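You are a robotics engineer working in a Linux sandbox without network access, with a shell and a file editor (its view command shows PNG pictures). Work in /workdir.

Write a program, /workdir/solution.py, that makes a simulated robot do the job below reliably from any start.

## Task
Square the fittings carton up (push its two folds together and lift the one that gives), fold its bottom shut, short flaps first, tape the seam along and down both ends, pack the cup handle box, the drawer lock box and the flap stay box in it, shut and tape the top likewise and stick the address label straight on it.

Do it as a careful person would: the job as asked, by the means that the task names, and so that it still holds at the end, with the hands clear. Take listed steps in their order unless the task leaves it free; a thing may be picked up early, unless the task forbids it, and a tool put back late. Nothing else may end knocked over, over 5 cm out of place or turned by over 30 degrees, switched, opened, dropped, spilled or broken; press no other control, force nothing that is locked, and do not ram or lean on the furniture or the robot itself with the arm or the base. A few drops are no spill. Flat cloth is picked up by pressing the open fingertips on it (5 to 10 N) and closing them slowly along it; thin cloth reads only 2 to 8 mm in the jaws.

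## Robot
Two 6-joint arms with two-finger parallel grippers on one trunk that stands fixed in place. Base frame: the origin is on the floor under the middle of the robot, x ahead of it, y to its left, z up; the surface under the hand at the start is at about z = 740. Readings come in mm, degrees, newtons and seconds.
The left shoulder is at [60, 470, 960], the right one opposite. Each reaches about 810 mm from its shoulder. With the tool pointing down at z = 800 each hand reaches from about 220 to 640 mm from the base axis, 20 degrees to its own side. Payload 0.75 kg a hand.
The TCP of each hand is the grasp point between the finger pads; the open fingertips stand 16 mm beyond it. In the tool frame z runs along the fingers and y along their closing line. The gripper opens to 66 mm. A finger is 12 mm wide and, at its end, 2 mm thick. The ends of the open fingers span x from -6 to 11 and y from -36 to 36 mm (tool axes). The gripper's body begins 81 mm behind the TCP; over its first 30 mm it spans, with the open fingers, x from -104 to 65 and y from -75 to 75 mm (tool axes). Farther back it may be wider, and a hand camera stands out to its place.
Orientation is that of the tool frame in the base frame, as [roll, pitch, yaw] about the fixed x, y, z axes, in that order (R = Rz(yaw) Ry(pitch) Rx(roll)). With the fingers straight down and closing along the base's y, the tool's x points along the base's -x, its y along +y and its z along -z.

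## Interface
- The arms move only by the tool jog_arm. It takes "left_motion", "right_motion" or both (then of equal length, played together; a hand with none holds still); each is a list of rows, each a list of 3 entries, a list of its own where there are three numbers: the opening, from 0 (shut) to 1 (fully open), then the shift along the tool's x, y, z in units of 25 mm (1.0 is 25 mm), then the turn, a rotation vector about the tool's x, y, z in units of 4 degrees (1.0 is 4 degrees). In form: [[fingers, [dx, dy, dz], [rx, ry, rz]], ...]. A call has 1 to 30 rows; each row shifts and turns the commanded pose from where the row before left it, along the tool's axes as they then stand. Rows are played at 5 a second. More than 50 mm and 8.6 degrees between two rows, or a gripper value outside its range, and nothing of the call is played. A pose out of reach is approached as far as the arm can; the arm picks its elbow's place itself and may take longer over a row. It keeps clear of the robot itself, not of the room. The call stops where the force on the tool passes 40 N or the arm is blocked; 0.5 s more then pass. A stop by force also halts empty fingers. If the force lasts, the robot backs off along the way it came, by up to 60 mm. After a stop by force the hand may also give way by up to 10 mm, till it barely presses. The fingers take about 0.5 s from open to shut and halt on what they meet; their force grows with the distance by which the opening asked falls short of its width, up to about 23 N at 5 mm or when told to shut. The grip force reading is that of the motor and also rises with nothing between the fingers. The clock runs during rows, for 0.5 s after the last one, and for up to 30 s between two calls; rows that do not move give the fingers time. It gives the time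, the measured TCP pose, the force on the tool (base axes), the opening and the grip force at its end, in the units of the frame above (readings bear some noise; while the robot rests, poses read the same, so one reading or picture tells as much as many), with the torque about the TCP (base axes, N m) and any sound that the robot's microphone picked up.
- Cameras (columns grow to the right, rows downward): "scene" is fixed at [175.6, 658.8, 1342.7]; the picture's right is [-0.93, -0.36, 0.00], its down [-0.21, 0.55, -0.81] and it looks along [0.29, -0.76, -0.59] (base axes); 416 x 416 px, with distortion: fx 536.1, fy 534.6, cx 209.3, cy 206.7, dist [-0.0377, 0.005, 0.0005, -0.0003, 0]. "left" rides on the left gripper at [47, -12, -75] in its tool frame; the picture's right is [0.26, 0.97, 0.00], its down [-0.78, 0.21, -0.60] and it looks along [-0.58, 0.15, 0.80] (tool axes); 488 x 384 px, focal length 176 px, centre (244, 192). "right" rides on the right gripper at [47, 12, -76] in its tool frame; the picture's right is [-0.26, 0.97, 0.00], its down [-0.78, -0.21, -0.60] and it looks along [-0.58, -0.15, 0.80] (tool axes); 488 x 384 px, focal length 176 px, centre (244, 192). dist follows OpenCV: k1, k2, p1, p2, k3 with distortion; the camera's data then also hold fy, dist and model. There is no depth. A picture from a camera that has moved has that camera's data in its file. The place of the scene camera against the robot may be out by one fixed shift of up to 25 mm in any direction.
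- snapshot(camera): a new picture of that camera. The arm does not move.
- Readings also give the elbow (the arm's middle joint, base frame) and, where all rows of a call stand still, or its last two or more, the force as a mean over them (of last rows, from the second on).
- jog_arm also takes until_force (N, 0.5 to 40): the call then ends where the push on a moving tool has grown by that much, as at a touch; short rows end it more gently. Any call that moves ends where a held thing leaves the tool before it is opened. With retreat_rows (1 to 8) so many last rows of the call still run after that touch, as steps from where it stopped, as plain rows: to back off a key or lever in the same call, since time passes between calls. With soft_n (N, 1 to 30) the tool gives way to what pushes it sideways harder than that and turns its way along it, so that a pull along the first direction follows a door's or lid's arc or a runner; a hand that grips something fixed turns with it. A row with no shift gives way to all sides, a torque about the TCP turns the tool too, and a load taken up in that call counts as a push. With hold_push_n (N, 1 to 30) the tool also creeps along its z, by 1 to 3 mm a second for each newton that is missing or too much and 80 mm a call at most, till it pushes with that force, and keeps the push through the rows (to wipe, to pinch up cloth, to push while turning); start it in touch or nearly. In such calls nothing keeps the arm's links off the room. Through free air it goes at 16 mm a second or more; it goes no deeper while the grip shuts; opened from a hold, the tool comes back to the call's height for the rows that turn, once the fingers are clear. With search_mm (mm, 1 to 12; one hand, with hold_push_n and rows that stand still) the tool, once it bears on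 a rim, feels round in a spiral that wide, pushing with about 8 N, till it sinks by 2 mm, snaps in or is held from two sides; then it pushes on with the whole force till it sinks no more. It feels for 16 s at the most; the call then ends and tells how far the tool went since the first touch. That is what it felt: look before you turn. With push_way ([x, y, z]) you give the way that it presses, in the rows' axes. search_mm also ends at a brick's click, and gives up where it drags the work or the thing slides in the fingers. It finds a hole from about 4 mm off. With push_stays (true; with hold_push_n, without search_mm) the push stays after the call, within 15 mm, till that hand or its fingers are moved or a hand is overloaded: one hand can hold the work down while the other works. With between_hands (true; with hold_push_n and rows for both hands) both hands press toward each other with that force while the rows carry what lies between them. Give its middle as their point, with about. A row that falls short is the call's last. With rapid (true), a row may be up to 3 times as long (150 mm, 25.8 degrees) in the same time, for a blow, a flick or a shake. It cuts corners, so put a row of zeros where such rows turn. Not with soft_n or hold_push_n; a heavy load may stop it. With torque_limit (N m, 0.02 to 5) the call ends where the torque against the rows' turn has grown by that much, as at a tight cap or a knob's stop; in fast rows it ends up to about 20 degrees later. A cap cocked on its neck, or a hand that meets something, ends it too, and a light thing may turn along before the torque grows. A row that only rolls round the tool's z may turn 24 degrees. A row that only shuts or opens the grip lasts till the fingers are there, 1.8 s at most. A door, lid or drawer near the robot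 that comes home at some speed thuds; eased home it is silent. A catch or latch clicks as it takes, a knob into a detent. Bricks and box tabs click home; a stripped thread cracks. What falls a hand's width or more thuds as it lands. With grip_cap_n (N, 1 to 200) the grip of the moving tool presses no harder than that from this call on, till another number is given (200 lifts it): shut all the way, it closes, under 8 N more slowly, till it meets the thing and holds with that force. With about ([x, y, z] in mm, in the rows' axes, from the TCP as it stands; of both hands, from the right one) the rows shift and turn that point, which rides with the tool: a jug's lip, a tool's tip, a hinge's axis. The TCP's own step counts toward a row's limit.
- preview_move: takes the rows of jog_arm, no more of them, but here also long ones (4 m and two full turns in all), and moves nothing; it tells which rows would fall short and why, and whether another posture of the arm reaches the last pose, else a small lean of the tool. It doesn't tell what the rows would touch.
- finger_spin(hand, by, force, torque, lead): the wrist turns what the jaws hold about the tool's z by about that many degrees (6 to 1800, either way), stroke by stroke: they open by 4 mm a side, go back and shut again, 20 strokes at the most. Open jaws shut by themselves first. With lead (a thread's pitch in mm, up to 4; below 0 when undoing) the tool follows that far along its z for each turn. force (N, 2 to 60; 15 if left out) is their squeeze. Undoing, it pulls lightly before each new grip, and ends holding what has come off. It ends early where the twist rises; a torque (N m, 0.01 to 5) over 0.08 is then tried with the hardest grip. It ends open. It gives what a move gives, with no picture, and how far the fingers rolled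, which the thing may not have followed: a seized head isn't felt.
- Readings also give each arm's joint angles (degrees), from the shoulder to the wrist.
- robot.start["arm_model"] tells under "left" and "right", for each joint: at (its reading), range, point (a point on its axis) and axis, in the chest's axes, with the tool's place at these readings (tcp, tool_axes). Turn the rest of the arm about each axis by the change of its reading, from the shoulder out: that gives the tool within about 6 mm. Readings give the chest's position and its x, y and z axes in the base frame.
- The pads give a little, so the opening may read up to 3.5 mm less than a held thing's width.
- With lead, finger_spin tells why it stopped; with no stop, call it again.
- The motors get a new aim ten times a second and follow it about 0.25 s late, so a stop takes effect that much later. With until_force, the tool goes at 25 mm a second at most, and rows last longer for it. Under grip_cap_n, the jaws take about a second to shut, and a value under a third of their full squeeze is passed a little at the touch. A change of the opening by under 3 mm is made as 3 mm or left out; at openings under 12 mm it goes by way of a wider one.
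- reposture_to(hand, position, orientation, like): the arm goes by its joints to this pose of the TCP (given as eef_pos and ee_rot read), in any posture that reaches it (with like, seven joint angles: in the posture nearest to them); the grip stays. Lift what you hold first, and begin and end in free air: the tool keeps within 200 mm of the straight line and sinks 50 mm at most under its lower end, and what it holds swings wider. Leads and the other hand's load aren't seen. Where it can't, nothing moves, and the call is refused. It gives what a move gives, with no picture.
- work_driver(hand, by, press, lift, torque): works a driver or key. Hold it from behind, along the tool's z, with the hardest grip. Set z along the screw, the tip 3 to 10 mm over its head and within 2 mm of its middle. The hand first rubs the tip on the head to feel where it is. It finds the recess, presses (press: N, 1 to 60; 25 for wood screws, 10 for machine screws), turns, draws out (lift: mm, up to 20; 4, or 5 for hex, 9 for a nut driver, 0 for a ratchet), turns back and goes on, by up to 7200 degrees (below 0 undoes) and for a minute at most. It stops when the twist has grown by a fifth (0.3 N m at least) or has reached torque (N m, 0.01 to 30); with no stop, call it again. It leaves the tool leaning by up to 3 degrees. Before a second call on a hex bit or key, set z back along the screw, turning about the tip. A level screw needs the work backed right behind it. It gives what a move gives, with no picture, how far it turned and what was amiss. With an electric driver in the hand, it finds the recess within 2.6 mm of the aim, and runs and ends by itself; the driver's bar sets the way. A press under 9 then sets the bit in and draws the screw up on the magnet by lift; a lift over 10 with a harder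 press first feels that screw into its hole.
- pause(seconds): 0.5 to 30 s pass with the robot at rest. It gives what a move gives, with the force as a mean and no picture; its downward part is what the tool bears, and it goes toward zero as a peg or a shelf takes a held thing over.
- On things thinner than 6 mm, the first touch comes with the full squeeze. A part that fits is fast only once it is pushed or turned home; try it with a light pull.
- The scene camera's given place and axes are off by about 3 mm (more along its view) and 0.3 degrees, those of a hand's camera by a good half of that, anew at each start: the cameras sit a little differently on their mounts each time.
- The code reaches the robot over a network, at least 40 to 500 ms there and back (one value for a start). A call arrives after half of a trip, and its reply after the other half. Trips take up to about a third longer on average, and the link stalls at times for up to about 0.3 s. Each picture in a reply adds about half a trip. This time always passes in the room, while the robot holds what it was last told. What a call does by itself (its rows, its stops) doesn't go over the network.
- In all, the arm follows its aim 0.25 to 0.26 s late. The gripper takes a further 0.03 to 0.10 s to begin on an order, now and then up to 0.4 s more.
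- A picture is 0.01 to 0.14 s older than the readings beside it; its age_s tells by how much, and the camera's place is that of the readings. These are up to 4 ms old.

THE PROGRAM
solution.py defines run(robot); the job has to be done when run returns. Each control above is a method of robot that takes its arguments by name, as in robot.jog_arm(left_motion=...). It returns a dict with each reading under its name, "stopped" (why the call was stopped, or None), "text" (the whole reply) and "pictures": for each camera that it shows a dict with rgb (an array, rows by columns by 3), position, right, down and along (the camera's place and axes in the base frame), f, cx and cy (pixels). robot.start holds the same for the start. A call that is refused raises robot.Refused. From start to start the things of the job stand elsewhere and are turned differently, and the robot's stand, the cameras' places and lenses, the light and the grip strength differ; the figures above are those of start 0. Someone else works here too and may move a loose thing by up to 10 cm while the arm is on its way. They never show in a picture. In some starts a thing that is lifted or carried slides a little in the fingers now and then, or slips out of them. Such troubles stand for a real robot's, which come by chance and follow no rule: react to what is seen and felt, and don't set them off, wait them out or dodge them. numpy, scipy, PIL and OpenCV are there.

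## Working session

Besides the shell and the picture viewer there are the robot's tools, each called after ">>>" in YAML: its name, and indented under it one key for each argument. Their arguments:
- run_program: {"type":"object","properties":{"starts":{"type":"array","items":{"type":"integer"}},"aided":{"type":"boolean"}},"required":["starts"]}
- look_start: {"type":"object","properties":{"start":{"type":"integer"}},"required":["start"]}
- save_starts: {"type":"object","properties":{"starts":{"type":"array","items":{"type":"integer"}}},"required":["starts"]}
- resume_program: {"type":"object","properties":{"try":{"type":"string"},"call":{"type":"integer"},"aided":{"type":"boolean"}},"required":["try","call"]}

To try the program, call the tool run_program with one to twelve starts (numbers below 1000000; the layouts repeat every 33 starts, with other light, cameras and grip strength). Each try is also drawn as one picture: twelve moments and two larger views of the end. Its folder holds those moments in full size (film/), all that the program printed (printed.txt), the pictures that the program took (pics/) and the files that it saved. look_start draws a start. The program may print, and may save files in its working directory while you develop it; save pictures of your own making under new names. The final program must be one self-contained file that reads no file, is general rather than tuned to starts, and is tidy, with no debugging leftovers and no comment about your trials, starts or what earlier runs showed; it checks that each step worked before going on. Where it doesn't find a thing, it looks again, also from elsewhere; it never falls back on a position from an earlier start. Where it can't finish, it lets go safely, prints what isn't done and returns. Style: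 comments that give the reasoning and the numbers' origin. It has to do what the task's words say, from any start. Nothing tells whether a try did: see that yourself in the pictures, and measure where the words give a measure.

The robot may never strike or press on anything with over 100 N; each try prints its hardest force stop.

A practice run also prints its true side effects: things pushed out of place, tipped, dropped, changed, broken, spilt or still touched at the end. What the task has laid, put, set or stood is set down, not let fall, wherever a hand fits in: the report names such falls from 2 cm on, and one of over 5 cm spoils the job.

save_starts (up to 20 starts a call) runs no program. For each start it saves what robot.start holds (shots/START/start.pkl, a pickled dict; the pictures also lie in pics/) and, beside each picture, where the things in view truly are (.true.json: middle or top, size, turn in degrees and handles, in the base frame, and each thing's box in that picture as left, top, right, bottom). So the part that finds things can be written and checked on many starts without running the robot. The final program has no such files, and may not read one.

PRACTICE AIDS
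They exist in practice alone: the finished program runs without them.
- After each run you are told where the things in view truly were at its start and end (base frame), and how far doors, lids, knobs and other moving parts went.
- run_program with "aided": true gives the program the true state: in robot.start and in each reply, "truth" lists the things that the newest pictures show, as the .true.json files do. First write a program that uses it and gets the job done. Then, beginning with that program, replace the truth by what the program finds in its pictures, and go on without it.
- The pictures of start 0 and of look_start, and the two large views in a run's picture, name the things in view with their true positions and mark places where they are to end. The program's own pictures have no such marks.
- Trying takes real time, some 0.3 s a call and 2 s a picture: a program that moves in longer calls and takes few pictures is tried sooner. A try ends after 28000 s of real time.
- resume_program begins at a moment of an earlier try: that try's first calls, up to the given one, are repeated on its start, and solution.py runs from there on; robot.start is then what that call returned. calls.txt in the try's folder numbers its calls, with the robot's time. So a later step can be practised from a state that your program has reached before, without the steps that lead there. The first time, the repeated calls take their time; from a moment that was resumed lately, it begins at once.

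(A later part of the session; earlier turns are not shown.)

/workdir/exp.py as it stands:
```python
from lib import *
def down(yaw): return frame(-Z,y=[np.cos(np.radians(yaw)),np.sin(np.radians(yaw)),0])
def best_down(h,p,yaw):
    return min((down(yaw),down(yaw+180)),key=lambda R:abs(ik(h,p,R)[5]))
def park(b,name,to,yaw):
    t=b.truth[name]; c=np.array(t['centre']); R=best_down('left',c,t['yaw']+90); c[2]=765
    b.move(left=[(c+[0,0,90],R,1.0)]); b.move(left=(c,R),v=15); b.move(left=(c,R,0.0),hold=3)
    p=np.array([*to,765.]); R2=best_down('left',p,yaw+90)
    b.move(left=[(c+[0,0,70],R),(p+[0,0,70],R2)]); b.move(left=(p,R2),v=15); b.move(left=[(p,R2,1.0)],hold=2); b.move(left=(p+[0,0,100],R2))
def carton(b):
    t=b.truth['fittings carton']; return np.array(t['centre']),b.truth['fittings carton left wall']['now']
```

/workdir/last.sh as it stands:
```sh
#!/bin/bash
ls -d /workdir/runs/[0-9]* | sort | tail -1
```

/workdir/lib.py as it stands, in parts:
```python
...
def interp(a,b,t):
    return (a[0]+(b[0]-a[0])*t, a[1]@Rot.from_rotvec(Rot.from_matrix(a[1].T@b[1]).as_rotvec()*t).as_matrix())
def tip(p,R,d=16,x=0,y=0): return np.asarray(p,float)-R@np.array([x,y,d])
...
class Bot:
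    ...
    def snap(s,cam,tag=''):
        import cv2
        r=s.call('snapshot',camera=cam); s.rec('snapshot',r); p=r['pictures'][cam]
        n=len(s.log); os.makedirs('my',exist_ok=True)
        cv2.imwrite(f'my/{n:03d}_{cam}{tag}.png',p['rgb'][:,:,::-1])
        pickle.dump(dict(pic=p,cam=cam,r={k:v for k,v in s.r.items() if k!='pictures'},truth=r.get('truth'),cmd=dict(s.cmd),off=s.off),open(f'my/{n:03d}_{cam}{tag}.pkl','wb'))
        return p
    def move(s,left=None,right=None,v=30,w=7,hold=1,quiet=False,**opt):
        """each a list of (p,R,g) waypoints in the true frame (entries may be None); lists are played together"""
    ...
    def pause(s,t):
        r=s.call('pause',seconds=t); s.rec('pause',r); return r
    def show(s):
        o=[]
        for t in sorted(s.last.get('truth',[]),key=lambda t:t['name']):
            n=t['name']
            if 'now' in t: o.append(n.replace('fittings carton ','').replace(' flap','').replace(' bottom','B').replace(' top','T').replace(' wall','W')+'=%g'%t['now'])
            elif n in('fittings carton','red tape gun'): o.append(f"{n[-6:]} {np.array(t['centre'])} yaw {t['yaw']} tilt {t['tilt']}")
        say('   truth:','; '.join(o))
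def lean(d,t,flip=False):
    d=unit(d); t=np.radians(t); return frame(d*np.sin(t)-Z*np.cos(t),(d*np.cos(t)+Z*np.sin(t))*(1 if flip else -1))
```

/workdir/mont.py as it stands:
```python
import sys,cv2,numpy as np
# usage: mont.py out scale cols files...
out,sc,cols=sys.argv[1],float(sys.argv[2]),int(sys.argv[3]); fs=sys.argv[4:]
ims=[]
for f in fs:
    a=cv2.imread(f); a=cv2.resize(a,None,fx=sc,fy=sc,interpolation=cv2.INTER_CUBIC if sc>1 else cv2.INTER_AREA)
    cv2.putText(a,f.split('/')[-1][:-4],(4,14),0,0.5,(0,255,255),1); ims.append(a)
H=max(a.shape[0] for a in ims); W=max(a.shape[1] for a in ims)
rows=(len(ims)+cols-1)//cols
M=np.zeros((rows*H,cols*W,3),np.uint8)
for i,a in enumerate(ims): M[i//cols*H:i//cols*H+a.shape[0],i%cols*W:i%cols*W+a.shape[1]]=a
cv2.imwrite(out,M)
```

>>> run_program:
  starts: [27]
  aided: true

```text
start 27: the program ran to its end; ended at 66 s after 33 calls; force stops 0; side effects: none; picture: runs/008_start27/film.png
truly, at the start (base frame, mm): fittings carton middle [380.0, -155.0, 742.0], turned -90.0 degrees; cup handle box middle [277.0, 168.0, 761.0], turned 119.0 degrees; fittings carton inside top [335.0, -155.0, 818.0], turned -90.0 degrees; drawer lock box middle [398.0, 225.0, 760.0], turned -78.0 degrees; flap stay box middle [404.0, 70.0, 757.0], turned -167.0 degrees; address label middle [505.0, 140.0, 815.0], turned -90.0 degrees; fittings carton back wall middle [380.0, -305.0, 751.0], turned to 178.0 degrees (shut 90.0, open 0.0); fittings carton back bottom flap middle [291.0, -305.0, 751.0], turned to 0.0 degrees (shut 90.0, open 0.0); fittings carton left wall middle [380.0, -120.0, 748.0], turned to 2.0 degrees (shut 90.0, open 0.0); fittings carton front bottom flap middle [291.0, -155.0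, 742.0], turned to 0.0 degrees (shut 90.0, open 0.0); fittings carton left bottom flap middle [295.0, -120.0, 748.0], turned to 0.0 degrees (shut 90.0, open 0.0); fittings carton back top flap middle [469.0, -305.0, 751.0], turned to 0.0 degrees (shut 90.0, open 0.0); fittings carton front top flap middle [469.0, -155.0, 742.0], turned to 0.0 degrees (shut 90.0, open 0.0); fittings carton left top flap middle [465.0, -120.0, 748.0], turned to 0.0 degrees (shut 90.0, open 0.0); label feeder middle [531.0, 140.0, 777.0], turned -90.0 degrees; leaflet middle [739.0, -230.0, 873.0], turned -90.0 degrees
truly, at the end (base frame, mm): fittings carton middle [386.0, -162.0, 742.0], turned -91.0 degrees; cup handle box middle [277.0, 168.0, 761.0], turned 119.0 degrees; fittings carton inside top [342.0, -161.0, 818.0], turned -91.0 degrees; drawer lock box middle [449.0, 316.0, 760.0], turned 1.0 degrees; flap stay box middle [340.0, 328.0, 757.0], turned -180.0 degrees; address label middle [505.0, 140.0, 815.0], turned -90.0 degrees; fittings carton left wall middle [387.0, -108.0, 794.0], turned to 40.1 degrees (shut 90.0, open 0.0); fittings carton right wall middle [385.0, -330.0, 791.0], turned to 40.1 degrees (shut 90.0, open 0.0); fittings carton left bottom flap middle [302.0, -107.0, 794.0], turned to 0.0 degrees (shut 90.0, open 0.0); fittings carton left top flap middle [472.0, -109.0, 794.0], turned to 0.0 degrees (shut 90.0, open 0.0); fittings carton back wall middle [385.0, -276.0, 842.0], turned to 139.9 degrees (shut 90.0, open 0.0); fittings carton right top flap middle [470.0, -331.0, 791.0], turned to -0.0 degrees (shut 90.0, open 0.0); fittings carton right bottom flap middle [300.0, -330.0, 791.0], turned to -0.0 degrees (shut 90.0, open 0.0); fittings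 carton back top flap middle [474.0, -277.0, 842.0], turned to 0.0 degrees (shut 90.0, open 0.0); fittings carton back bottom flap middle [296.0, -276.0, 842.0], turned to 0.0 degrees (shut 90.0, open 0.0); red tape gun middle [404.0, -566.0, 769.0], turned 10.0 degrees
truly, parts that move: fittings carton back wall turns from 90 (shut) to 0 (open) degrees: 178 at the start, 80.2 to 178 on the way, 139.9 at the end; fittings carton back bottom flap turns from 90 (shut) to 0 (open) degrees: 0 at the start, 0 to 0 on the way, 0 at the end; fittings carton left wall turns from 90 (shut) to 0 (open) degrees: 2 at the start, 2 to 99.8 on the way, 40.1 at the end; fittings carton front bottom flap turns from 90 (shut) to 0 (open) degrees: 0 at the start, 0 to 0.1 on the way, 0.1 at the end; fittings carton left bottom flap turns from 90 (shut) to 0 (open) degrees: 0 at the start, 0 to 0 on the way, 0 at the end; fittings carton back top flap turns from 90 (shut) to 0 (open) degrees: 0 at the start, 0 to 0 on the way, 0 at the end; fittings carton front top flap turns from 90 (shut) to 0 (open) degrees: 0 at the start, 0 to 0.1 on the way, 0.1 at the end; fittings carton left top flap turns from 90 (shut) to 0 (open) degrees: 0 at the start, 0 to 0 on the way, 0 at the end
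```

```bash
cd /workdir; d=$(./last.sh); tail -n +9 $d/log.txt | sed 's/backB.*leftW/leftW/; s/; rightB.*//' | cut -c1-190; python3 mont.py tmp/a.png 1 3 $d/my/*.png
```

```text
#9 t=19.1 l [398. 225. 765.] err [ 0.  -2.5  1.1] a0.3 F [1. 1. 2.] o 65.9
#10 t=20.6 l [398. 225. 765.] err [-0.3 -2.3  0.2] a0.3 F [ 1. -0.  5.] o 51.5
#11 t=24.4 l [450. 320. 835.] err [-0.8 -2.7  1.4] a0.6 F [-3.  1. -1.] o 51.5
#12 t=26.1 l [450. 320. 765.] err [ 0.  -2.3  1.1] a0.7 F [-2.  1.  6.] o 51.5
#13 t=27.3 l [450. 320. 765.] err [-0.3 -2.7 -0.8] a0.6 F [ 0. -0.  2.] o 65.9
#14 t=28.9 l [450. 320. 865.] err [-2.4 -2.  -3. ] a0.8 F [ 0.  0. -2.] o 65.9
#15 t=32.6 l [380. -21. 877.] err [-1.4 -0.7  0.7] a0.3 F [-3.  3.  1.] o 65.9 | r [ 380. -442.  877.] err [0.4 3.3 1.2] a1.0 F [-2.  1.  1.] o 65.9
#16 t=35.0 l [380. -19. 757.] err [-1.  -2.   0.8] a0.3 F [-2.  3.  2.] o 65.9 | r [ 380. -442.  757.] err [1.9 3.8 2.1] a0.8 F [-3. -0.  2.] o 65.9
#17 t=36.8 l [380. -41. 757.] err [5.9 4.7 1.6] a0.4 F [-5. 13.  9.] o 65.9 | r [ 380. -417.  757.] err [  5.1 -12.9   1.6] a2.0 F [  2. -11.   3.] o 65.9
   truth: carton [ 380. -157.  742.] yaw -91.0 tilt 0; leftW=2; pe gun [ 404. -566.  769.] yaw 10.0 tilt 0
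#18 t=38.1 r [ 380. -403.  781.] err [  7.1 -23.1  -0.4] a3.1 F [  3. -16.  -2.] o 65.9
   truth: carton [ 385. -155.  747.] yaw -90.0 tilt 3; leftW=2; pe gun [ 404. -566.  769.] yaw 10.0 tilt 0
#19 t=39.5 r [ 380. -396.  807.] err [  7.8 -26.2   0.7] a3.3 F [  2. -17.  -0.] o 65.9
   truth: carton [ 387. -153.  755.] yaw -90.0 tilt 7; leftW=2.1; pe gun [ 404. -566.  769.] yaw 10.0 tilt 0
#20 t=40.8 r [ 380. -385.  830.] err [  6.7 -19.7   2.7] a2.3 F [  1. -14.   4.] o 65.9
   truth: carton [ 388. -155.  742.] yaw -91.0 tilt 0; leftW=31.1; pe gun [ 404. -566.  769.] yaw 10.0 tilt 0
#21 t=42.0 r [ 380. -375.  852.] err [  6.1 -14.    3.4] a2.2 F [  1. -11.   4.] o 65.9
   truth: carton [ 388. -155.  742.] yaw -91.0 tilt 0; leftW=41.5; pe gun [ 404. -566.  769.] yaw 10.0 tilt 0
#22 t=43.1 r [ 380. -367.  870.] err [ 3.3 -6.3  1.8] a1.2 F [ 0. -3. -0.] o 65.9
   truth: carton [ 389. -156.  742.] yaw -91.0 tilt 0; leftW=50.9; pe gun [ 404. -566.  769.] yaw 10.0 tilt 0
#23 t=44.9 r [ 380. -327.  896.] err [ 3.6 -4.1  2.7] a1.0 F [ 1. -4.  1.] o 65.9
   truth: carton [ 386. -162.  742.] yaw -91.0 tilt 0; leftW=71.7; pe gun [ 404. -566.  769.] yaw 10.0 tilt 0
#24 t=46.5 r [ 380. -288.  905.] err [ 2.4 -2.   3.5] a0.9 F [-0. -2. -1.] o 65.9
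   truth: carton [ 384. -166.  742.] yaw -90.0 tilt 0; leftW=89; pe gun [ 404. -566.  769.] yaw 10.0 tilt 0
#25 t=47.8 r [ 380. -257.  904.] err [ 3.  -5.8  2.4] a0.7 F [-4. -6.  3.] o 65.9
   truth: carton [ 385. -168.  742.] yaw -90.0 tilt 0; leftW=99.8; pe gun [ 404. -566.  769.] yaw 10.0 tilt 0
#27 t=49.3 r [ 380. -288.  905.] err [2.  0.6 3.3] a0.6 F [ 2. -1.  1.] o 65.9
   truth: carton [ 385. -168.  742.] yaw -90.0 tilt 0; leftW=90.6
#28 t=50.9 r [ 380. -327.  896.] err [1.7 0.2 5.8] a0.9 F [ 2. -1.  4.] o 65.9
   truth: carton [ 385. -168.  742.] yaw -90.0 tilt 0; leftW=75.9
#29 t=52.4 r [ 380. -361.  878.] err [ 2.6 -4.5  5.8] a1.3 F [-1. -6. 11.] o 65.9
   truth: carton [ 386. -166.  742.] yaw -90.0 tilt 0; leftW=59.3
#30 t=54.0 r [ 380. -390.  852.] err [ 3.4 -8.3  3.3] a1.4 F [ 0. -9.  9.] o 65.9
   truth: carton [ 387. -164.  742.] yaw -90.0 tilt 0; leftW=42
#31 t=55.4 l [380.  -1. 817.] err [-1.1 -1.4 -0.7] a0.3 F [ 3. -2. -3.] o 65.9 | r [ 380. -421.  877.] err [-0.   2.6 -0.1] a0.6 F [-1.  0. -2.] o 65.9
   truth: carton [ 386. -162.  742.] yaw -91.0 tilt 0; leftW=40.1
   truth: carton [ 386. -162.  742.] yaw -91.0 tilt 0; leftW=40.1
```

View /workdir/tmp/a.png

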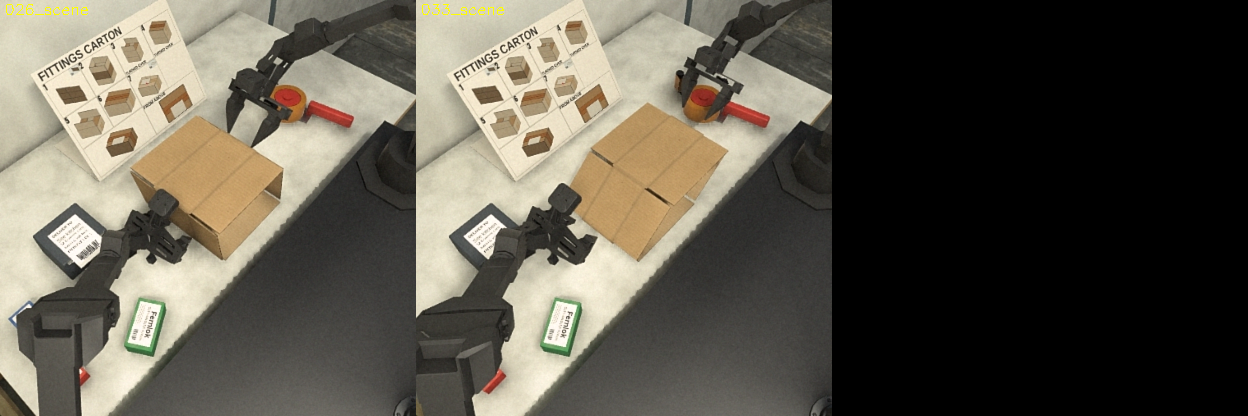

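```bash
cd /workdir; cat > solution.py <<'E'
import sys; sys.path.insert(0,'/workdir')
from exp import *
def run(robot):
    b=Bot(robot,'008',33)
    A=np.array([386,-52,743.]); C=np.array([386,-272,743.])
    def d(th): t=np.radians(th); return np.array([0,-np.cos(t),np.sin(t)])
    def n(th): t=np.radians(th); return np.array([0,np.sin(t),np.cos(t)])
    def L(th,gap=0,r=75):
        R=lean(-Y,np.interp(th,[40,80,130,160],[65,85,85,72])); return (tip(A+d(th)*r+n(th)*(4+gap),R),R)
    def Rr(th,gap=0,r=135):
        R=lean(Y,np.interp(th,[40,70,100,150],[85,80,65,40])); return (tip(C+d(th)*r-n(th)*(4+gap),R),R)
    b.move(left=[(L(40,30)[0],L(40)[1])],right=[(Rr(40)[0]+[0,-60,20],Rr(40)[1])])
    b.move(left=L(40,3),right=Rr(40,3),v=10); b.show()
    for top in (120,135,150):
        for th in np.arange(50 if top==120 else 80,top+1,10).tolist()+[top]:
            b.move(left=L(th),right=Rr(th),v=8,hold=0,quiet=th!=top)
        b.show(); b.snap('scene')
        for th in np.arange(top-10,69 if top>120 else 59,-10):
            b.move(left=L(th,2),right=Rr(th,2),v=10,hold=0,quiet=True); b.show()
    b.move(left=L(70,30),right=Rr(70,30)); b.show()
    b.pause(10); b.snap('scene'); b.show()
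E
```

```text
(no output)
```

>>> resume_program:
  try: "runs/008_start27"
  call: 33
  aided: true

```text
start 27: the program ran to its end; ended at 136 s after 53 calls; force stops 0; side effects: none; picture: runs/009_start27/film.png
truly, at the start (base frame, mm): fittings carton middle [380.0, -155.0, 742.0], turned -90.0 degrees; cup handle box middle [277.0, 168.0, 761.0], turned 119.0 degrees; fittings carton inside top [335.0, -155.0, 818.0], turned -90.0 degrees; drawer lock box middle [398.0, 225.0, 760.0], turned -78.0 degrees; flap stay box middle [404.0, 70.0, 757.0], turned -167.0 degrees; address label middle [505.0, 140.0, 815.0], turned -90.0 degrees; fittings carton back wall middle [380.0, -305.0, 751.0], turned to 178.0 degrees (shut 90.0, open 0.0); fittings carton back bottom flap middle [291.0, -305.0, 751.0], turned to 0.0 degrees (shut 90.0, open 0.0); fittings carton left wall middle [380.0, -120.0, 748.0], turned to 2.0 degrees (shut 90.0, open 0.0); fittings carton front bottom flap middle [291.0, -155.0, 742.0], turned to 0.0 degrees (shut 90.0, open 0.0); fittings carton left bottom flap middle [295.0, -120.0, 748.0], turned to 0.0 degrees (shut 90.0, open 0.0); fittings carton back top flap middle [469.0, -305.0, 751.0], turned to 0.0 degrees (shut 90.0, open 0.0); fittings carton front top flap middle [469.0, -155.0, 742.0], turned to 0.0 degrees (shut 90.0, open 0.0); fittings carton left top flap middle [465.0, -120.0, 748.0], turned to 0.0 degrees (shut 90.0, open 0.0); label feeder middle [531.0, 140.0, 777.0], turned -90.0 degrees; leaflet middle [739.0, -230.0, 873.0], turned -90.0 degrees
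truly, at the end (base frame, mm): fittings carton middle [394.0, -107.0, 742.0], turned -89.0 degrees; cup handle box middle [277.0, 168.0, 761.0], turned 119.0 degrees; fittings carton inside top [350.0, -108.0, 818.0], turned -89.0 degrees; drawer lock box middle [449.0, 316.0, 760.0], turned 1.0 degrees; flap stay box middle [340.0, 328.0, 757.0], turned -180.0 degrees; address label middle [514.0, 156.0, 815.0], turned -107.0 degrees; fittings carton left wall middle [393.0, -57.0, 789.0], turned to 35.4 degrees (shut 90.0, open 0.0); fittings carton left bottom flap middle [309.0, -59.0, 789.0], turned to 0.0 degrees (shut 90.0, open 0.0); fittings carton left top flap middle [478.0, -56.0, 789.0], turned to 0.0 degrees (shut 90.0, open 0.0); fittings carton right wall middle [397.0, -280.0, 786.0], turned to 35.4 degrees (shut 90.0, open 0.0); fittings carton back wall middle [396.0, -229.0, 833.0], turned to 144.6 degrees (shut 90.0, open 0.0); fittings carton right bottom flap middle [312.0, -280.0, 786.0], turned to 1.1 degrees (shut 90.0, open 0.0); fittings carton front bottom flap middle [305.0, -109.0, 742.0], turned to 0.1 degrees (shut 90.0, open 0.0); fittings carton right top flap middle [482.0, -278.0, 786.0], turned to -0.0 degrees (shut 90.0, open 0.0); fittings carton front top flap middle [483.0, -106.0, 742.0], turned to 0.1 degrees (shut 90.0, open 0.0); fittings carton back bottom flap middle [307.0, -231.0, 833.0], turned to -0.0 degrees (shut 90.0, open 0.0)
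truly, parts that move: fittings carton back wall turns from 90 (shut) to 0 (open) degrees: 178 at the start, 80.2 to 178 on the way, 144.6 at the end; fittings carton back bottom flap turns from 90 (shut) to 0 (open) degrees: 0 at the start, 0 to 0 on the way, -0 at the end; fittings carton left wall turns from 90 (shut) to 0 (open) degrees: 2 at the start, 2 to 99.8 on the way, 35.4 at the end; fittings carton front bottom flap turns from 90 (shut) to 0 (open) degrees: 0 at the start, 0 to 0.1 on the way, 0.1 at the end; fittings carton left bottom flap turns from 90 (shut) to 0 (open) degrees: 0 at the start, 0 to 0 on the way, 0 at the end; fittings carton back top flap turns from 90 (shut) to 0 (open) degrees: 0 at the start, 0 to 0 on the way, 0 at the end; fittings carton front top flap turns from 90 (shut) to 0 (open) degrees: 0 at the start, 0 to 0.1 on the way, 0.1 at the end; fittings carton left top flap turns from 90 (shut) to 0 (open) degrees: 0 at the start, 0 to 0 on the way, 0 at the end
```

```bash
cd /workdir; d=$(./last.sh); cat $d/log.txt | sed 's/back[BTW].*leftW/leftW/; s/; rightB.*//' | cut -c1-190; python3 mont.py tmp/a.png 1 4 $d/my/*.png
```

```text
#34 t=68.2 l [386. -73. 824.] err [-0.9 -0.7 -0.1] a0.1 F [-2.  4.  2.] o 65.9 | r [ 386. -454.  848.] err [1.5 3.  1. ] a0.7 F [-1.  2.  1.] o 65.9
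#35 t=70.4 l [386. -90. 803.] err [ 1.5 -0.3  1.9] a0.2 F [-2.  5.  4.] o 65.9 | r [ 386. -396.  826.] err [1.9 2.6 1.8] a0.8 F [ 1. -1.  0.] o 65.9
   truth: carton [ 388. -162.  742.] yaw -91.0 tilt 0; leftW=40.1
#43 t=80.5 l [386.   5. 807.] err [ 0.5 -1.7  4. ] a0.4 F [ 0. -2. -1.] o 65.9 | r [ 386. -221.  871.] err [ 0.5 -1.   0.9] a0.5 F [-1. -2. -3.] o 65.9
#44 t=81.2 l [386.   5. 807.] err [ 0.4 -1.4  3.8] a0.4 F [ 1. -1. -0.] o 65.9 | r [ 386. -221.  871.] err [ 2.2 -0.6  1.6] a0.6 F [-0. -1. -2.] o 65.9
   truth: carton [389. -98. 790.] yaw -90.0 tilt 26; leftW=46.4
   truth: carton [ 389. -101.  782.] yaw -90.0 tilt 22; leftW=44.8
   truth: carton [ 389. -109.  776.] yaw -90.0 tilt 18; leftW=44.6
   truth: carton [ 390. -115.  769.] yaw -90.0 tilt 15; leftW=44.1
   truth: carton [ 390. -118.  765.] yaw -91.0 tilt 12; leftW=39.9
   truth: carton [ 390. -124.  762.] yaw -91.0 tilt 10; leftW=36.2
   truth: carton [ 390. -132.  755.] yaw -91.0 tilt 7; leftW=36.2
#58 t=97.8 l [386.  20. 795.] err [ 1.1 -0.8  4.5] a1.0 F [1. 0. 0.] o 65.9 | r [ 386. -191.  852.] err [ 6.5 -5.8  2.2] a0.9 F [-2. -5.  1.] o 65.9
   truth: carton [393. -77. 789.] yaw -91.0 tilt 25; leftW=36.5
   truth: carton [394. -78. 786.] yaw -90.0 tilt 24; leftW=35.7
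   truth: carton [394. -83. 783.] yaw -91.0 tilt 22; leftW=35.4
   truth: carton [392. -93. 779.] yaw -91.0 tilt 20; leftW=35.8
   truth: carton [ 393. -101.  774.] yaw -91.0 tilt 17; leftW=37.7
   truth: carton [ 394. -106.  768.] yaw -91.0 tilt 14; leftW=35.7
   truth: carton [ 394. -112.  766.] yaw -91.0 tilt 13; leftW=32
#73 t=114.4 l [386.  30. 781.] err [10.7  2.  21.2] a2.9 F [-4. 13. 15.] o 65.9 | r [ 386. -167.  826.] err [ 22.2 -31.5   0.8] a2.9 F [ -5. -22.   7.] o 65.9
#74 t=115.2 l [386.  30. 781.] err [10.9  2.3 21.3] a2.6 F [-6. 12. 13.] o 65.9 | r [ 386. -167.  826.] err [ 22.6 -31.2   0.6] a3.0 F [ -5. -22.   7.] o 65.9
   truth: carton [406. -74. 773.] yaw -90.0 tilt 17; leftW=53.4
   truth: carton [402. -70. 785.] yaw -92.0 tilt 23; leftW=41.3
   truth: carton [394. -79. 790.] yaw -90.0 tilt 26; leftW=35.6
   truth: carton [394. -84. 786.] yaw -91.0 tilt 24; leftW=35.9
   truth: carton [394. -92. 783.] yaw -90.0 tilt 22; leftW=36.4
   truth: carton [394. -99. 777.] yaw -91.0 tilt 19; leftW=37.4
   truth: carton [ 395. -107.  771.] yaw -90.0 tilt 15; leftW=39.1
   truth: carton [ 395. -113.  766.] yaw -91.0 tilt 13; leftW=36.6
   truth: carton [ 395. -120.  763.] yaw -91.0 tilt 11; leftW=33.1
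#84 t=125.7 l [386. -30. 828.] err [-0.9  1.1 -2.6] a0.1 F [ 3. -2. -3.] o 65.9 | r [ 386. -366.  861.] err [0.8 3.1 2.7] a0.7 F [-3.  1.  2.] o 65.9
   truth: carton [ 394. -107.  742.] yaw -89.0 tilt 0; leftW=35.4
   truth: carton [ 394. -107.  742.] yaw -89.0 tilt 0; leftW=35.4
```

View /workdir/tmp/a.png

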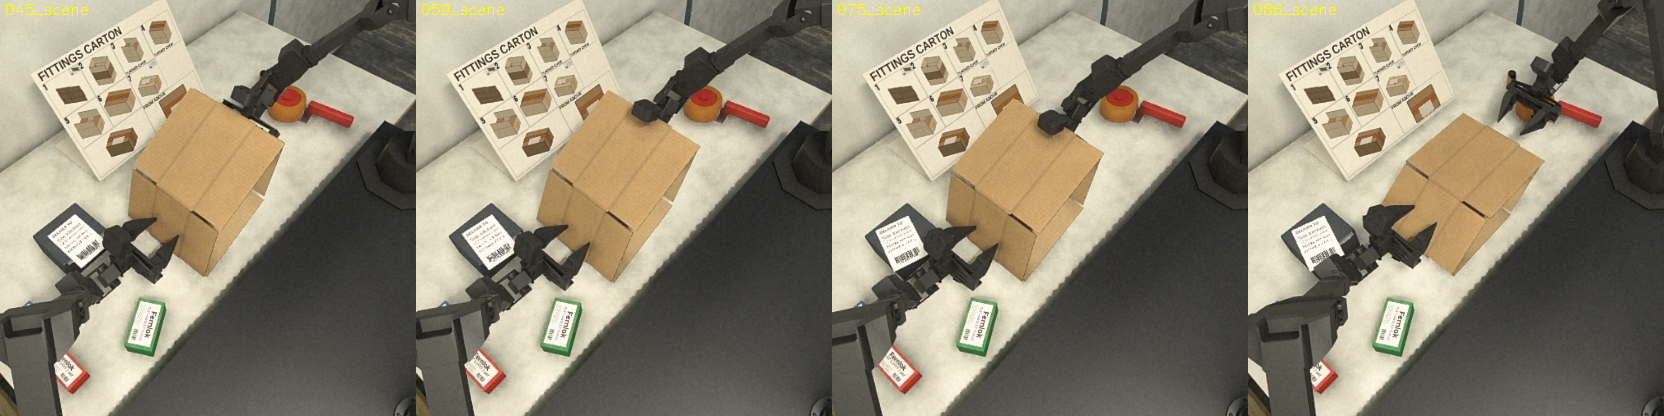

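```bash
cd /workdir; cat > solution.py <<'E'
import sys; sys.path.insert(0,'/workdir')
from exp import *
def run(robot):
    b=Bot(robot,'008',26)
    # tips now: left (380,-53,746), right (380,-247,892)
    PL=lambda y,z,t:(tip([380,y,z],lean(-Y,t)),lean(-Y,t))
    PR=lambda y,z,t:(tip([380,y,z],lean(Y,t)),lean(Y,t))
    for l,r in (((-62,765,58),(-247,892,48)),((-72,785,68),(-247,892,55)),((-82,805,78),(-247,892,60)),((-92,820,85),(-247,892,65)),((-104,830,88),(-247,892,70)),((-116,838,90),(-247,892,70))):
        b.move(left=PL(*l),right=PR(*r),v=6,hold=1); b.show()
    b.snap('scene')
    for l,r in (((-92,820,85),(-255,892,70)),((-72,810,85),(-270,892,70)),((-52,805,82),(-290,885,70)),((-42,805,82),(-320,875,75)),((-22,805,82),(-370,865,80))):
        b.move(left=PL(*l),right=PR(*r),v=8,hold=1); b.show()
    b.pause(10); b.snap('scene'); b.show()
E
cat > lg.sh <<'E'
#!/bin/bash
d=$(/workdir/last.sh); cat $d/log.txt | sed 's/; pe gun.*//; s/backW=[-0-9.]*; //; s/; rightW=[-0-9.]*//; s/[a-z]*[BT]=-\?0\(\.1\)\?\(; \|$\)//g' | cut -c1-200
E
chmod +x lg.sh
```

```text
(no output)
```

>>> resume_program:
  try: "runs/008_start27"
  call: 26
  aided: true

```text
start 27: the program ran to its end; ended at 76 s after 14 calls; force stops 0; side effects: fittings carton right is still touched; picture: runs/010_start27/film.png
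truly, at the start (base frame, mm): fittings carton middle [380.0, -155.0, 742.0], turned -90.0 degrees; cup handle box middle [277.0, 168.0, 761.0], turned 119.0 degrees; fittings carton inside top [335.0, -155.0, 818.0], turned -90.0 degrees; drawer lock box middle [398.0, 225.0, 760.0], turned -78.0 degrees; flap stay box middle [404.0, 70.0, 757.0], turned -167.0 degrees; address label middle [505.0, 140.0, 815.0], turned -90.0 degrees; fittings carton back wall middle [380.0, -305.0, 751.0], turned to 178.0 degrees (shut 90.0, open 0.0); fittings carton back bottom flap middle [291.0, -305.0, 751.0], turned to 0.0 degrees (shut 90.0, open 0.0); fittings carton left wall middle [380.0, -120.0, 748.0], turned to 2.0 degrees (shut 90.0, open 0.0); fittings carton front bottom flap middle [291.0, -155.0, 742.0], turned to 0.0 degrees (shut 90.0, open 0.0); fittings carton left bottom flap middle [295.0, -120.0, 748.0], turned to 0.0 degrees (shut 90.0, open 0.0); fittings carton back top flap middle [469.0, -305.0, 751.0], turned to 0.0 degrees (shut 90.0, open 0.0); fittings carton front top flap middle [469.0, -155.0, 742.0], turned to 0.0 degrees (shut 90.0, open 0.0); fittings carton left top flap middle [465.0, -120.0, 748.0], turned to 0.0 degrees (shut 90.0, open 0.0); label feeder middle [531.0, 140.0, 777.0], turned -90.0 degrees; leaflet middle [739.0, -230.0, 873.0], turned -90.0 degrees
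truly, at the end (base frame, mm): fittings carton middle [387.0, -350.0, 742.0], turned -95.0 degrees; cup handle box middle [277.0, 168.0, 761.0], turned 119.0 degrees; fittings carton inside top [342.0, -347.0, 819.0], turned -95.0 degrees; drawer lock box middle [449.0, 316.0, 760.0], turned 1.0 degrees; flap stay box middle [340.0, 328.0, 757.0], turned -180.0 degrees; address label middle [505.0, 140.0, 815.0], turned -90.0 degrees; fittings carton right wall middle [382.0, -412.0, 802.0], turned to 130.6 degrees (shut 90.0, open 0.0); fittings carton right top flap middle [466.0, -420.0, 802.0], turned to 0.0 degrees (shut 90.0, open 0.0); fittings carton right bottom flap middle [297.0, -405.0, 802.0], turned to 0.0 degrees (shut 90.0, open 0.0); fittings carton back wall middle [395.0, -253.0, 859.0], turned to 49.4 degrees (shut 90.0, open 0.0); fittings carton back top flap middle [484.0, -260.0, 859.0], turned to 0.0 degrees (shut 90.0, open 0.0); fittings carton back bottom flap middle [307.0, -245.0, 859.0], turned to 0.0 degrees (shut 90.0, open 0.0); fittings carton front bottom flap middle [298.0, -343.0, 742.0], turned to 0.1 degrees (shut 90.0, open 0.0); fittings carton left wall middle [400.0, -191.0, 799.0], turned to 130.6 degrees (shut 90.0, open 0.0); fittings carton left bottom flap middle [316.0, -183.0, 799.0], turned to -0.0 degrees (shut 90.0, open 0.0); red tape gun middle [404.0, -566.0, 769.0], turned 10.0 degrees
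truly, parts that move: fittings carton back wall turns from 90 (shut) to 0 (open) degrees: 178 at the start, 48.1 to 178 on the way, 49.4 at the end; fittings carton back bottom flap turns from 90 (shut) to 0 (open) degrees: 0 at the start, 0 to 0 on the way, 0 at the end; fittings carton left wall turns from 90 (shut) to 0 (open) degrees: 2 at the start, 2 to 131.9 on the way, 130.6 at the end; fittings carton front bottom flap turns from 90 (shut) to 0 (open) degrees: 0 at the start, 0 to 0.1 on the way, 0.1 at the end; fittings carton left bottom flap turns from 90 (shut) to 0 (open) degrees: 0 at the start, 0 to 0 on the way, -0 at the end; fittings carton back top flap turns from 90 (shut) to 0 (open) degrees: 0 at the start, 0 to 0 on the way, 0 at the end; fittings carton front top flap turns from 90 (shut) to 0 (open) degrees: 0 at the start, 0 to 0.6 on the way, 0.5 at the end; fittings carton left top flap turns from 90 (shut) to 0 (open) degrees: 0 at the start, 0 to 0 on the way, -0 at the end
```

```bash
cd /workdir; ./lg.sh; d=$(./last.sh); python3 mont.py tmp/a.png 1 4 $d/my/*.png
```

```text
#27 t=49.5 l [380. -48. 773.] err [ 2.4  2.1 -1.7] a0.6 F [1. 1. 1.] o 65.9 | r [ 380. -259.  903.] err [ 2.1 -1.1  1.9] a0.3 F [ 1. -1.  1.] o 65.9
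   truth: carton [ 384. -183.  743.] yaw -90.0 tilt 1; leftW=106.5; 
#28 t=51.1 l [380. -57. 791.] err [ 2.9  2.6 -1.8] a0.7 F [0. 2. 2.] o 65.9 | r [ 380. -260.  901.] err [ 1.6 -0.5  2. ] a0.3 F [ 1. -2.  2.] o 65.9
   truth: carton [ 383. -207.  747.] yaw -90.0 tilt 3; leftW=114.4; 
#29 t=52.7 l [380. -66. 808.] err [ 3.8  2.3 -3.1] a0.4 F [-3.  4.  0.] o 65.9 | r [ 380. -261.  900.] err [ 0.7 -1.   1.6] a0.2 F [ 1. -2.  2.] o 65.9
   truth: carton [ 370. -223.  758.] yaw -95.0 tilt 7; leftW=124.6; 
#30 t=54.1 l [380. -76. 821.] err [ 6.5  3.6 -2.5] a0.7 F [-3.  6.  1.] o 65.9 | r [ 380. -262.  899.] err [ 2.3 -0.7  1.9] a0.5 F [-1. -1.  1.] o 65.9
   truth: carton [ 368. -234.  768.] yaw -96.0 tilt 9; frontT=0.3; leftW=131.9; 
#31 t=55.5 l [380. -88. 831.] err [ 0.7  0.1 -3.5] a0.5 F [-2.  4.  1.] o 65.9 | r [ 380. -262.  897.] err [2.  1.9 4.3] a0.7 F [ 1. -0.  3.] o 65.9
   truth: carton [ 379. -244.  758.] yaw -91.0 tilt 8; frontT=0.6; leftW=124.7; 
#32 t=56.8 l [ 380. -100.  838.] err [ 1.3  0.  -2. ] a0.7 F [-2.  3.  1.] o 65.9 | r [ 380. -262.  897.] err [1.9 1.8 4. ] a0.9 F [-0.  0.  2.] o 65.9
   truth: carton [ 381. -268.  742.] yaw -90.0 tilt 0; frontT=0.6; leftW=111; 
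#34 t=58.5 l [380. -76. 821.] err [-0.8 -1.4 -1. ] a0.3 F [ 3. -2. -4.] o 65.9 | r [ 380. -270.  897.] err [-0.1  2.9  3. ] a1.0 F [0. 0. 3.] o 65.9
   truth: carton [ 381. -268.  742.] yaw -90.0 tilt 0; frontT=0.6; leftW=112.2; 
#35 t=59.9 l [380. -56. 811.] err [-1.1 -1.8 -0.5] a0.3 F [ 3. -3. -3.] o 65.9 | r [ 380. -285.  897.] err [0.1 2.9 3.1] a0.9 F [1. 1. 2.] o 65.9
   truth: carton [ 381. -268.  742.] yaw -90.0 tilt 0; frontT=0.6; leftW=112.3; 
#36 t=61.2 l [380. -36. 807.] err [-1.6 -2.2 -0.6] a0.2 F [ 2. -2. -3.] o 65.9 | r [ 380. -305.  890.] err [-1.   2.2  2.6] a0.9 F [-0. -1.  2.] o 65.9
   truth: carton [ 381. -268.  742.] yaw -90.0 tilt 0; frontT=0.6; leftW=118.9; 
#37 t=63.0 l [380. -26. 807.] err [-1.2 -2.5  1.2] a0.5 F [ 2. -3. -3.] o 65.9 | r [ 380. -335.  879.] err [1.6 4.7 4.5] a1.5 F [-2.  2.  5.] o 65.9
   truth: carton [ 385. -286.  742.] yaw -91.0 tilt 0; frontT=0.5; leftW=122.8; 
#38 t=65.2 l [380.  -6. 807.] err [-0.9 -2.8 -0.4] a0.2 F [ 2. -2. -4.] o 65.9 | r [ 380. -386.  868.] err [2.  5.2 3.7] a1.3 F [-1.  2.  5.] o 65.9
   truth: carton [ 386. -350.  742.] yaw -95.0 tilt 0; frontT=0.5; leftW=130.5; 
   truth: carton [ 387. -350.  742.] yaw -95.0 tilt 0; frontT=0.5; leftW=130.6; 
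```

View /workdir/tmp/a.png

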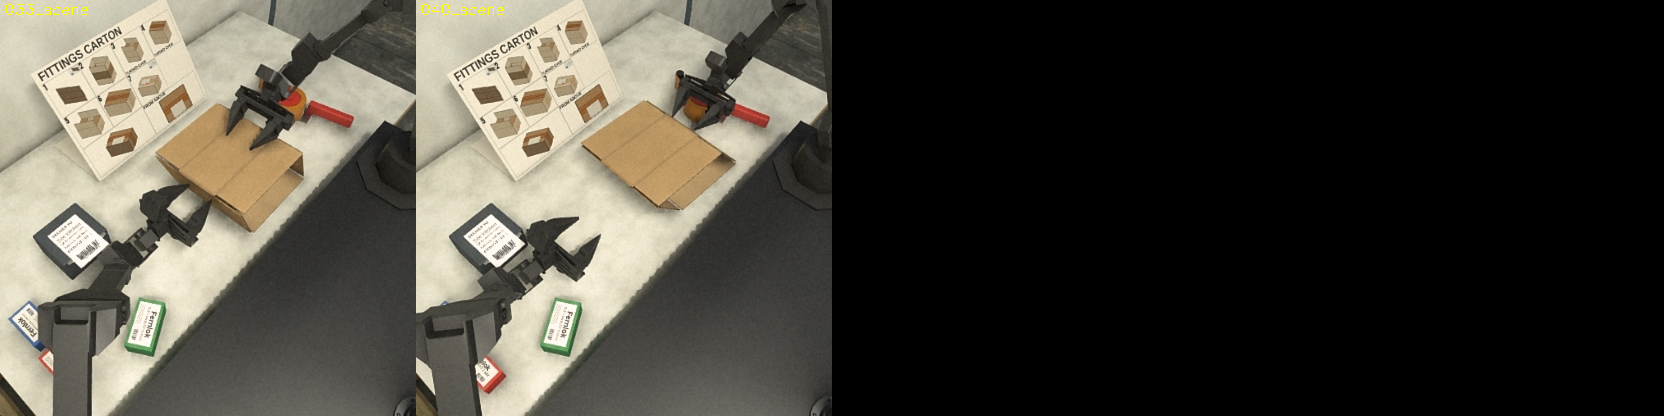

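```bash
cd /workdir; cat > solution.py <<'E'
import sys; sys.path.insert(0,'/workdir')
from exp import *
def run(robot):
    b=Bot(robot,'010',40)
    PR=lambda y,z,t:(tip([388,y,z],lean(Y,t)),lean(Y,t))
    b.move(right=PR(-410,920,70),v=10,hold=3); b.show()
    b.pause(10); b.show()
    for top in (145,160):
        c,th=carton(b)
        def P(th,dz=0): t=np.radians(th); return PR(c[1]-40-150*np.cos(t),747+150*np.sin(t)+dz+2,25)
        b.move(right=[P(th,40)]); b.move(right=[P(th,-3)],v=8); b.show()
        b.move(right=[P(a,-3) for a in np.linspace(th,top,10)],v=10); b.show()
        b.move(right=[P(a,4) for a in np.linspace(top,90,10)]+[P(90,40)],v=12,hold=3); b.show()
    b.snap('scene')
E
```

```text
(no output)
```

>>> resume_program:
  try: "runs/010_start27"
  call: 40
  aided: true

```text
start 27: the program ran to its end; ended at 113 s after 11 calls; force stops 3, the hardest at 48 N; side effects: fittings carton back is still touched; picture: runs/011_start27/film.png
truly, at the start (base frame, mm): fittings carton middle [380.0, -155.0, 742.0], turned -90.0 degrees; cup handle box middle [277.0, 168.0, 761.0], turned 119.0 degrees; fittings carton inside top [335.0, -155.0, 818.0], turned -90.0 degrees; drawer lock box middle [398.0, 225.0, 760.0], turned -78.0 degrees; flap stay box middle [404.0, 70.0, 757.0], turned -167.0 degrees; address label middle [505.0, 140.0, 815.0], turned -90.0 degrees; fittings carton back wall middle [380.0, -305.0, 751.0], turned to 178.0 degrees (shut 90.0, open 0.0); fittings carton back bottom flap middle [291.0, -305.0, 751.0], turned to 0.0 degrees (shut 90.0, open 0.0); fittings carton left wall middle [380.0, -120.0, 748.0], turned to 2.0 degrees (shut 90.0, open 0.0); fittings carton front bottom flap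 middle [291.0, -155.0, 742.0], turned to 0.0 degrees (shut 90.0, open 0.0); fittings carton left bottom flap middle [295.0, -120.0, 748.0], turned to 0.0 degrees (shut 90.0, open 0.0); fittings carton back top flap middle [469.0, -305.0, 751.0], turned to 0.0 degrees (shut 90.0, open 0.0); fittings carton front top flap middle [469.0, -155.0, 742.0], turned to 0.0 degrees (shut 90.0, open 0.0); fittings carton left top flap middle [465.0, -120.0, 748.0], turned to 0.0 degrees (shut 90.0, open 0.0); label feeder middle [531.0, 140.0, 777.0], turned -90.0 degrees; leaflet middle [739.0, -230.0, 873.0], turned -90.0 degrees
truly, at the end (base frame, mm): fittings carton middle [397.0, -317.0, 742.0], turned -95.0 degrees; cup handle box middle [277.0, 168.0, 761.0], turned 119.0 degrees; fittings carton inside top [353.0, -313.0, 818.0], turned -95.0 degrees; drawer lock box middle [449.0, 316.0, 760.0], turned 1.0 degrees; flap stay box middle [340.0, 328.0, 757.0], turned -180.0 degrees; address label middle [505.0, 140.0, 815.0], turned -90.0 degrees; fittings carton back wall middle [407.0, -211.0, 851.0], turned to 45.0 degrees (shut 90.0, open 0.0); fittings carton back top flap middle [495.0, -219.0, 852.0], turned to 0.0 degrees (shut 90.0, open 0.0); fittings carton back bottom flap middle [318.0, -203.0, 851.0], turned to 0.0 degrees (shut 90.0, open 0.0); fittings carton left wall middle [412.0, -153.0, 795.0], turned to 135.0 degrees (shut 90.0, open 0.0); fittings carton right wall middle [392.0, -375.0, 798.0], turned to 135.0 degrees (shut 90.0, open 0.0); fittings carton left bottom flap middle [327.0, -146.0, 795.0], turned to -0.0 degrees (shut 90.0, open 0.0); fittings carton left top flap middle [496.0, -161.0, 796.0], turned to -0.0 degrees (shut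 90.0, open 0.0); fittings carton right top flap middle [477.0, -382.0, 798.0], turned to 0.0 degrees (shut 90.0, open 0.0); fittings carton right bottom flap middle [308.0, -367.0, 798.0], turned to 0.0 degrees (shut 90.0, open 0.0); fittings carton front top flap middle [486.0, -325.0, 742.0], turned to 0.5 degrees (shut 90.0, open 0.0)
truly, parts that move: fittings carton back wall turns from 90 (shut) to 0 (open) degrees: 178 at the start, 45 to 178 on the way, 45 at the end; fittings carton back bottom flap turns from 90 (shut) to 0 (open) degrees: 0 at the start, 0 to 0 on the way, 0 at the end; fittings carton left wall turns from 90 (shut) to 0 (open) degrees: 2 at the start, 2 to 135 on the way, 135 at the end; fittings carton front bottom flap turns from 90 (shut) to 0 (open) degrees: 0 at the start, 0 to 0.5 on the way, 0.5 at the end; fittings carton left bottom flap turns from 90 (shut) to 0 (open) degrees: 0 at the start, 0 to 0 on the way, -0 at the end; fittings carton back top flap turns from 90 (shut) to 0 (open) degrees: 0 at the start, 0 to 0 on the way, 0 at the end; fittings carton front top flap turns from 90 (shut) to 0 (open) degrees: 0 at the start, 0 to 0.6 on the way, 0.5 at the end; fittings carton left top flap turns from 90 (shut) to 0 (open) degrees: 0 at the start, 0 to 0 on the way, -0 at the end
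```

```bash
cd /workdir; ./lg.sh
```

```text
#41 t=78.6 r [ 388. -425.  925.] err [1.  2.2 0.8] a0.6 F [ 0.  0. -2.] o 65.9
   truth: carton [ 390. -345.  742.] yaw -93.0 tilt 0; frontT=0.5; leftW=85; 
   truth: carton [ 390. -345.  742.] yaw -93.0 tilt 0; frontT=0.5; leftW=85; 
#43 t=91.3 r [ 388. -405.  953.] err [-0.   0.2 -0.2] a0.7 F [ 1.  1. -2.] o 65.9
#44 t=93.3 r [ 388. -405.  910.] err [0.6 3.2 6.4] a1.2 F [-5. -1. 15.] o 65.9
   truth: carton [ 390. -345.  742.] yaw -93.0 tilt 0; frontT=0.5; leftW=85.9; 
  STOP stopped in row 20 (right hand): the force on the tool passed its limit at 40 N (the readings are from after the stop); the commanded pose is now the measured one
   {'stops so far': '1, the hardest at 40 N'}
#45 t=97.9 r [ 398. -275.  872.] err [0. 0. 0.] a0.0 F [-1. -1.  5.] o 65.9
   truth: carton [ 394. -333.  742.] yaw -94.0 tilt 0; frontT=0.5; leftW=135; 
   {'stops so far': '1, the hardest at 40 N'}
#46 t=103.7 r [ 388. -392.  954.] err [-1.3  0.  -0.8] a0.6 F [ 0.  0. -2.] o 65.9
   truth: carton [ 386. -341.  742.] yaw -93.0 tilt 0; frontT=0.5; leftW=89.7; 
   {'stops so far': '1, the hardest at 40 N'}
#47 t=104.7 r [ 388. -389.  953.] err [-0.6 -1.4  0.5] a0.4 F [-0.  0. -1.] o 65.9
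   {'stops so far': '1, the hardest at 40 N'}
#48 t=106.6 r [ 388. -389.  910.] err [0.7 3.8 6.2] a0.8 F [-3. -0. 14.] o 65.9
   truth: carton [ 386. -341.  742.] yaw -93.0 tilt 0; frontB=0.5; frontT=0.5; leftW=91.6; 
  STOP stopped in row 24 (right hand): the force on the tool passed its limit at 45 N (the readings are from after the stop); the commanded pose is now the measured one
   {'stops so far': '2, the hardest at 45 N'}
#49 t=111.9 r [ 402. -266.  873.] err [0. 0. 0.] a0.0 F [2. 2. 4.] o 65.9
   truth: carton [ 394. -322.  742.] yaw -95.0 tilt 0; frontB=0.5; frontT=0.5; leftW=135; 
  STOP stopped in row 4 (right hand): the force on the tool passed its limit at 48 N (the readings are from after the stop); the commanded pose is now the measured one
   {'stops so far': '3, the hardest at 48 N'}
#50 t=113.2 r [ 405. -262.  873.] err [0. 0. 0.] a0.0 F [1. 1. 5.] o 65.5
   truth: carton [ 397. -317.  742.] yaw -95.0 tilt 0; frontB=0.5; frontT=0.5; leftW=135; 
```

```bash
cd /workdir
python3 - <<'E'
import cv2,numpy as np
a=cv2.imread('runs/004_start27/pics/011_right.png')[0:250,130:310]
b=cv2.imread('runs/004_start27/pics/013_right.png')[150:290,180:300]
c=cv2.imread('runs/005_start27/my/027_right.png')[40:240,0:144]
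d=cv2.imread('runs/005_start27/my/060_left.png')[20:110,95:275]
r=lambda x,h:cv2.resize(x,None,fx=h/x.shape[0],fy=h/x.shape[0],interpolation=cv2.INTER_CUBIC)
top=np.hstack([r(a,700),r(b,700),r(c,700)])
cv2.imwrite('tmp/a.png',(255*(top/255)**0.7).astype(np.uint8))
E
```

```text
(no output)
```

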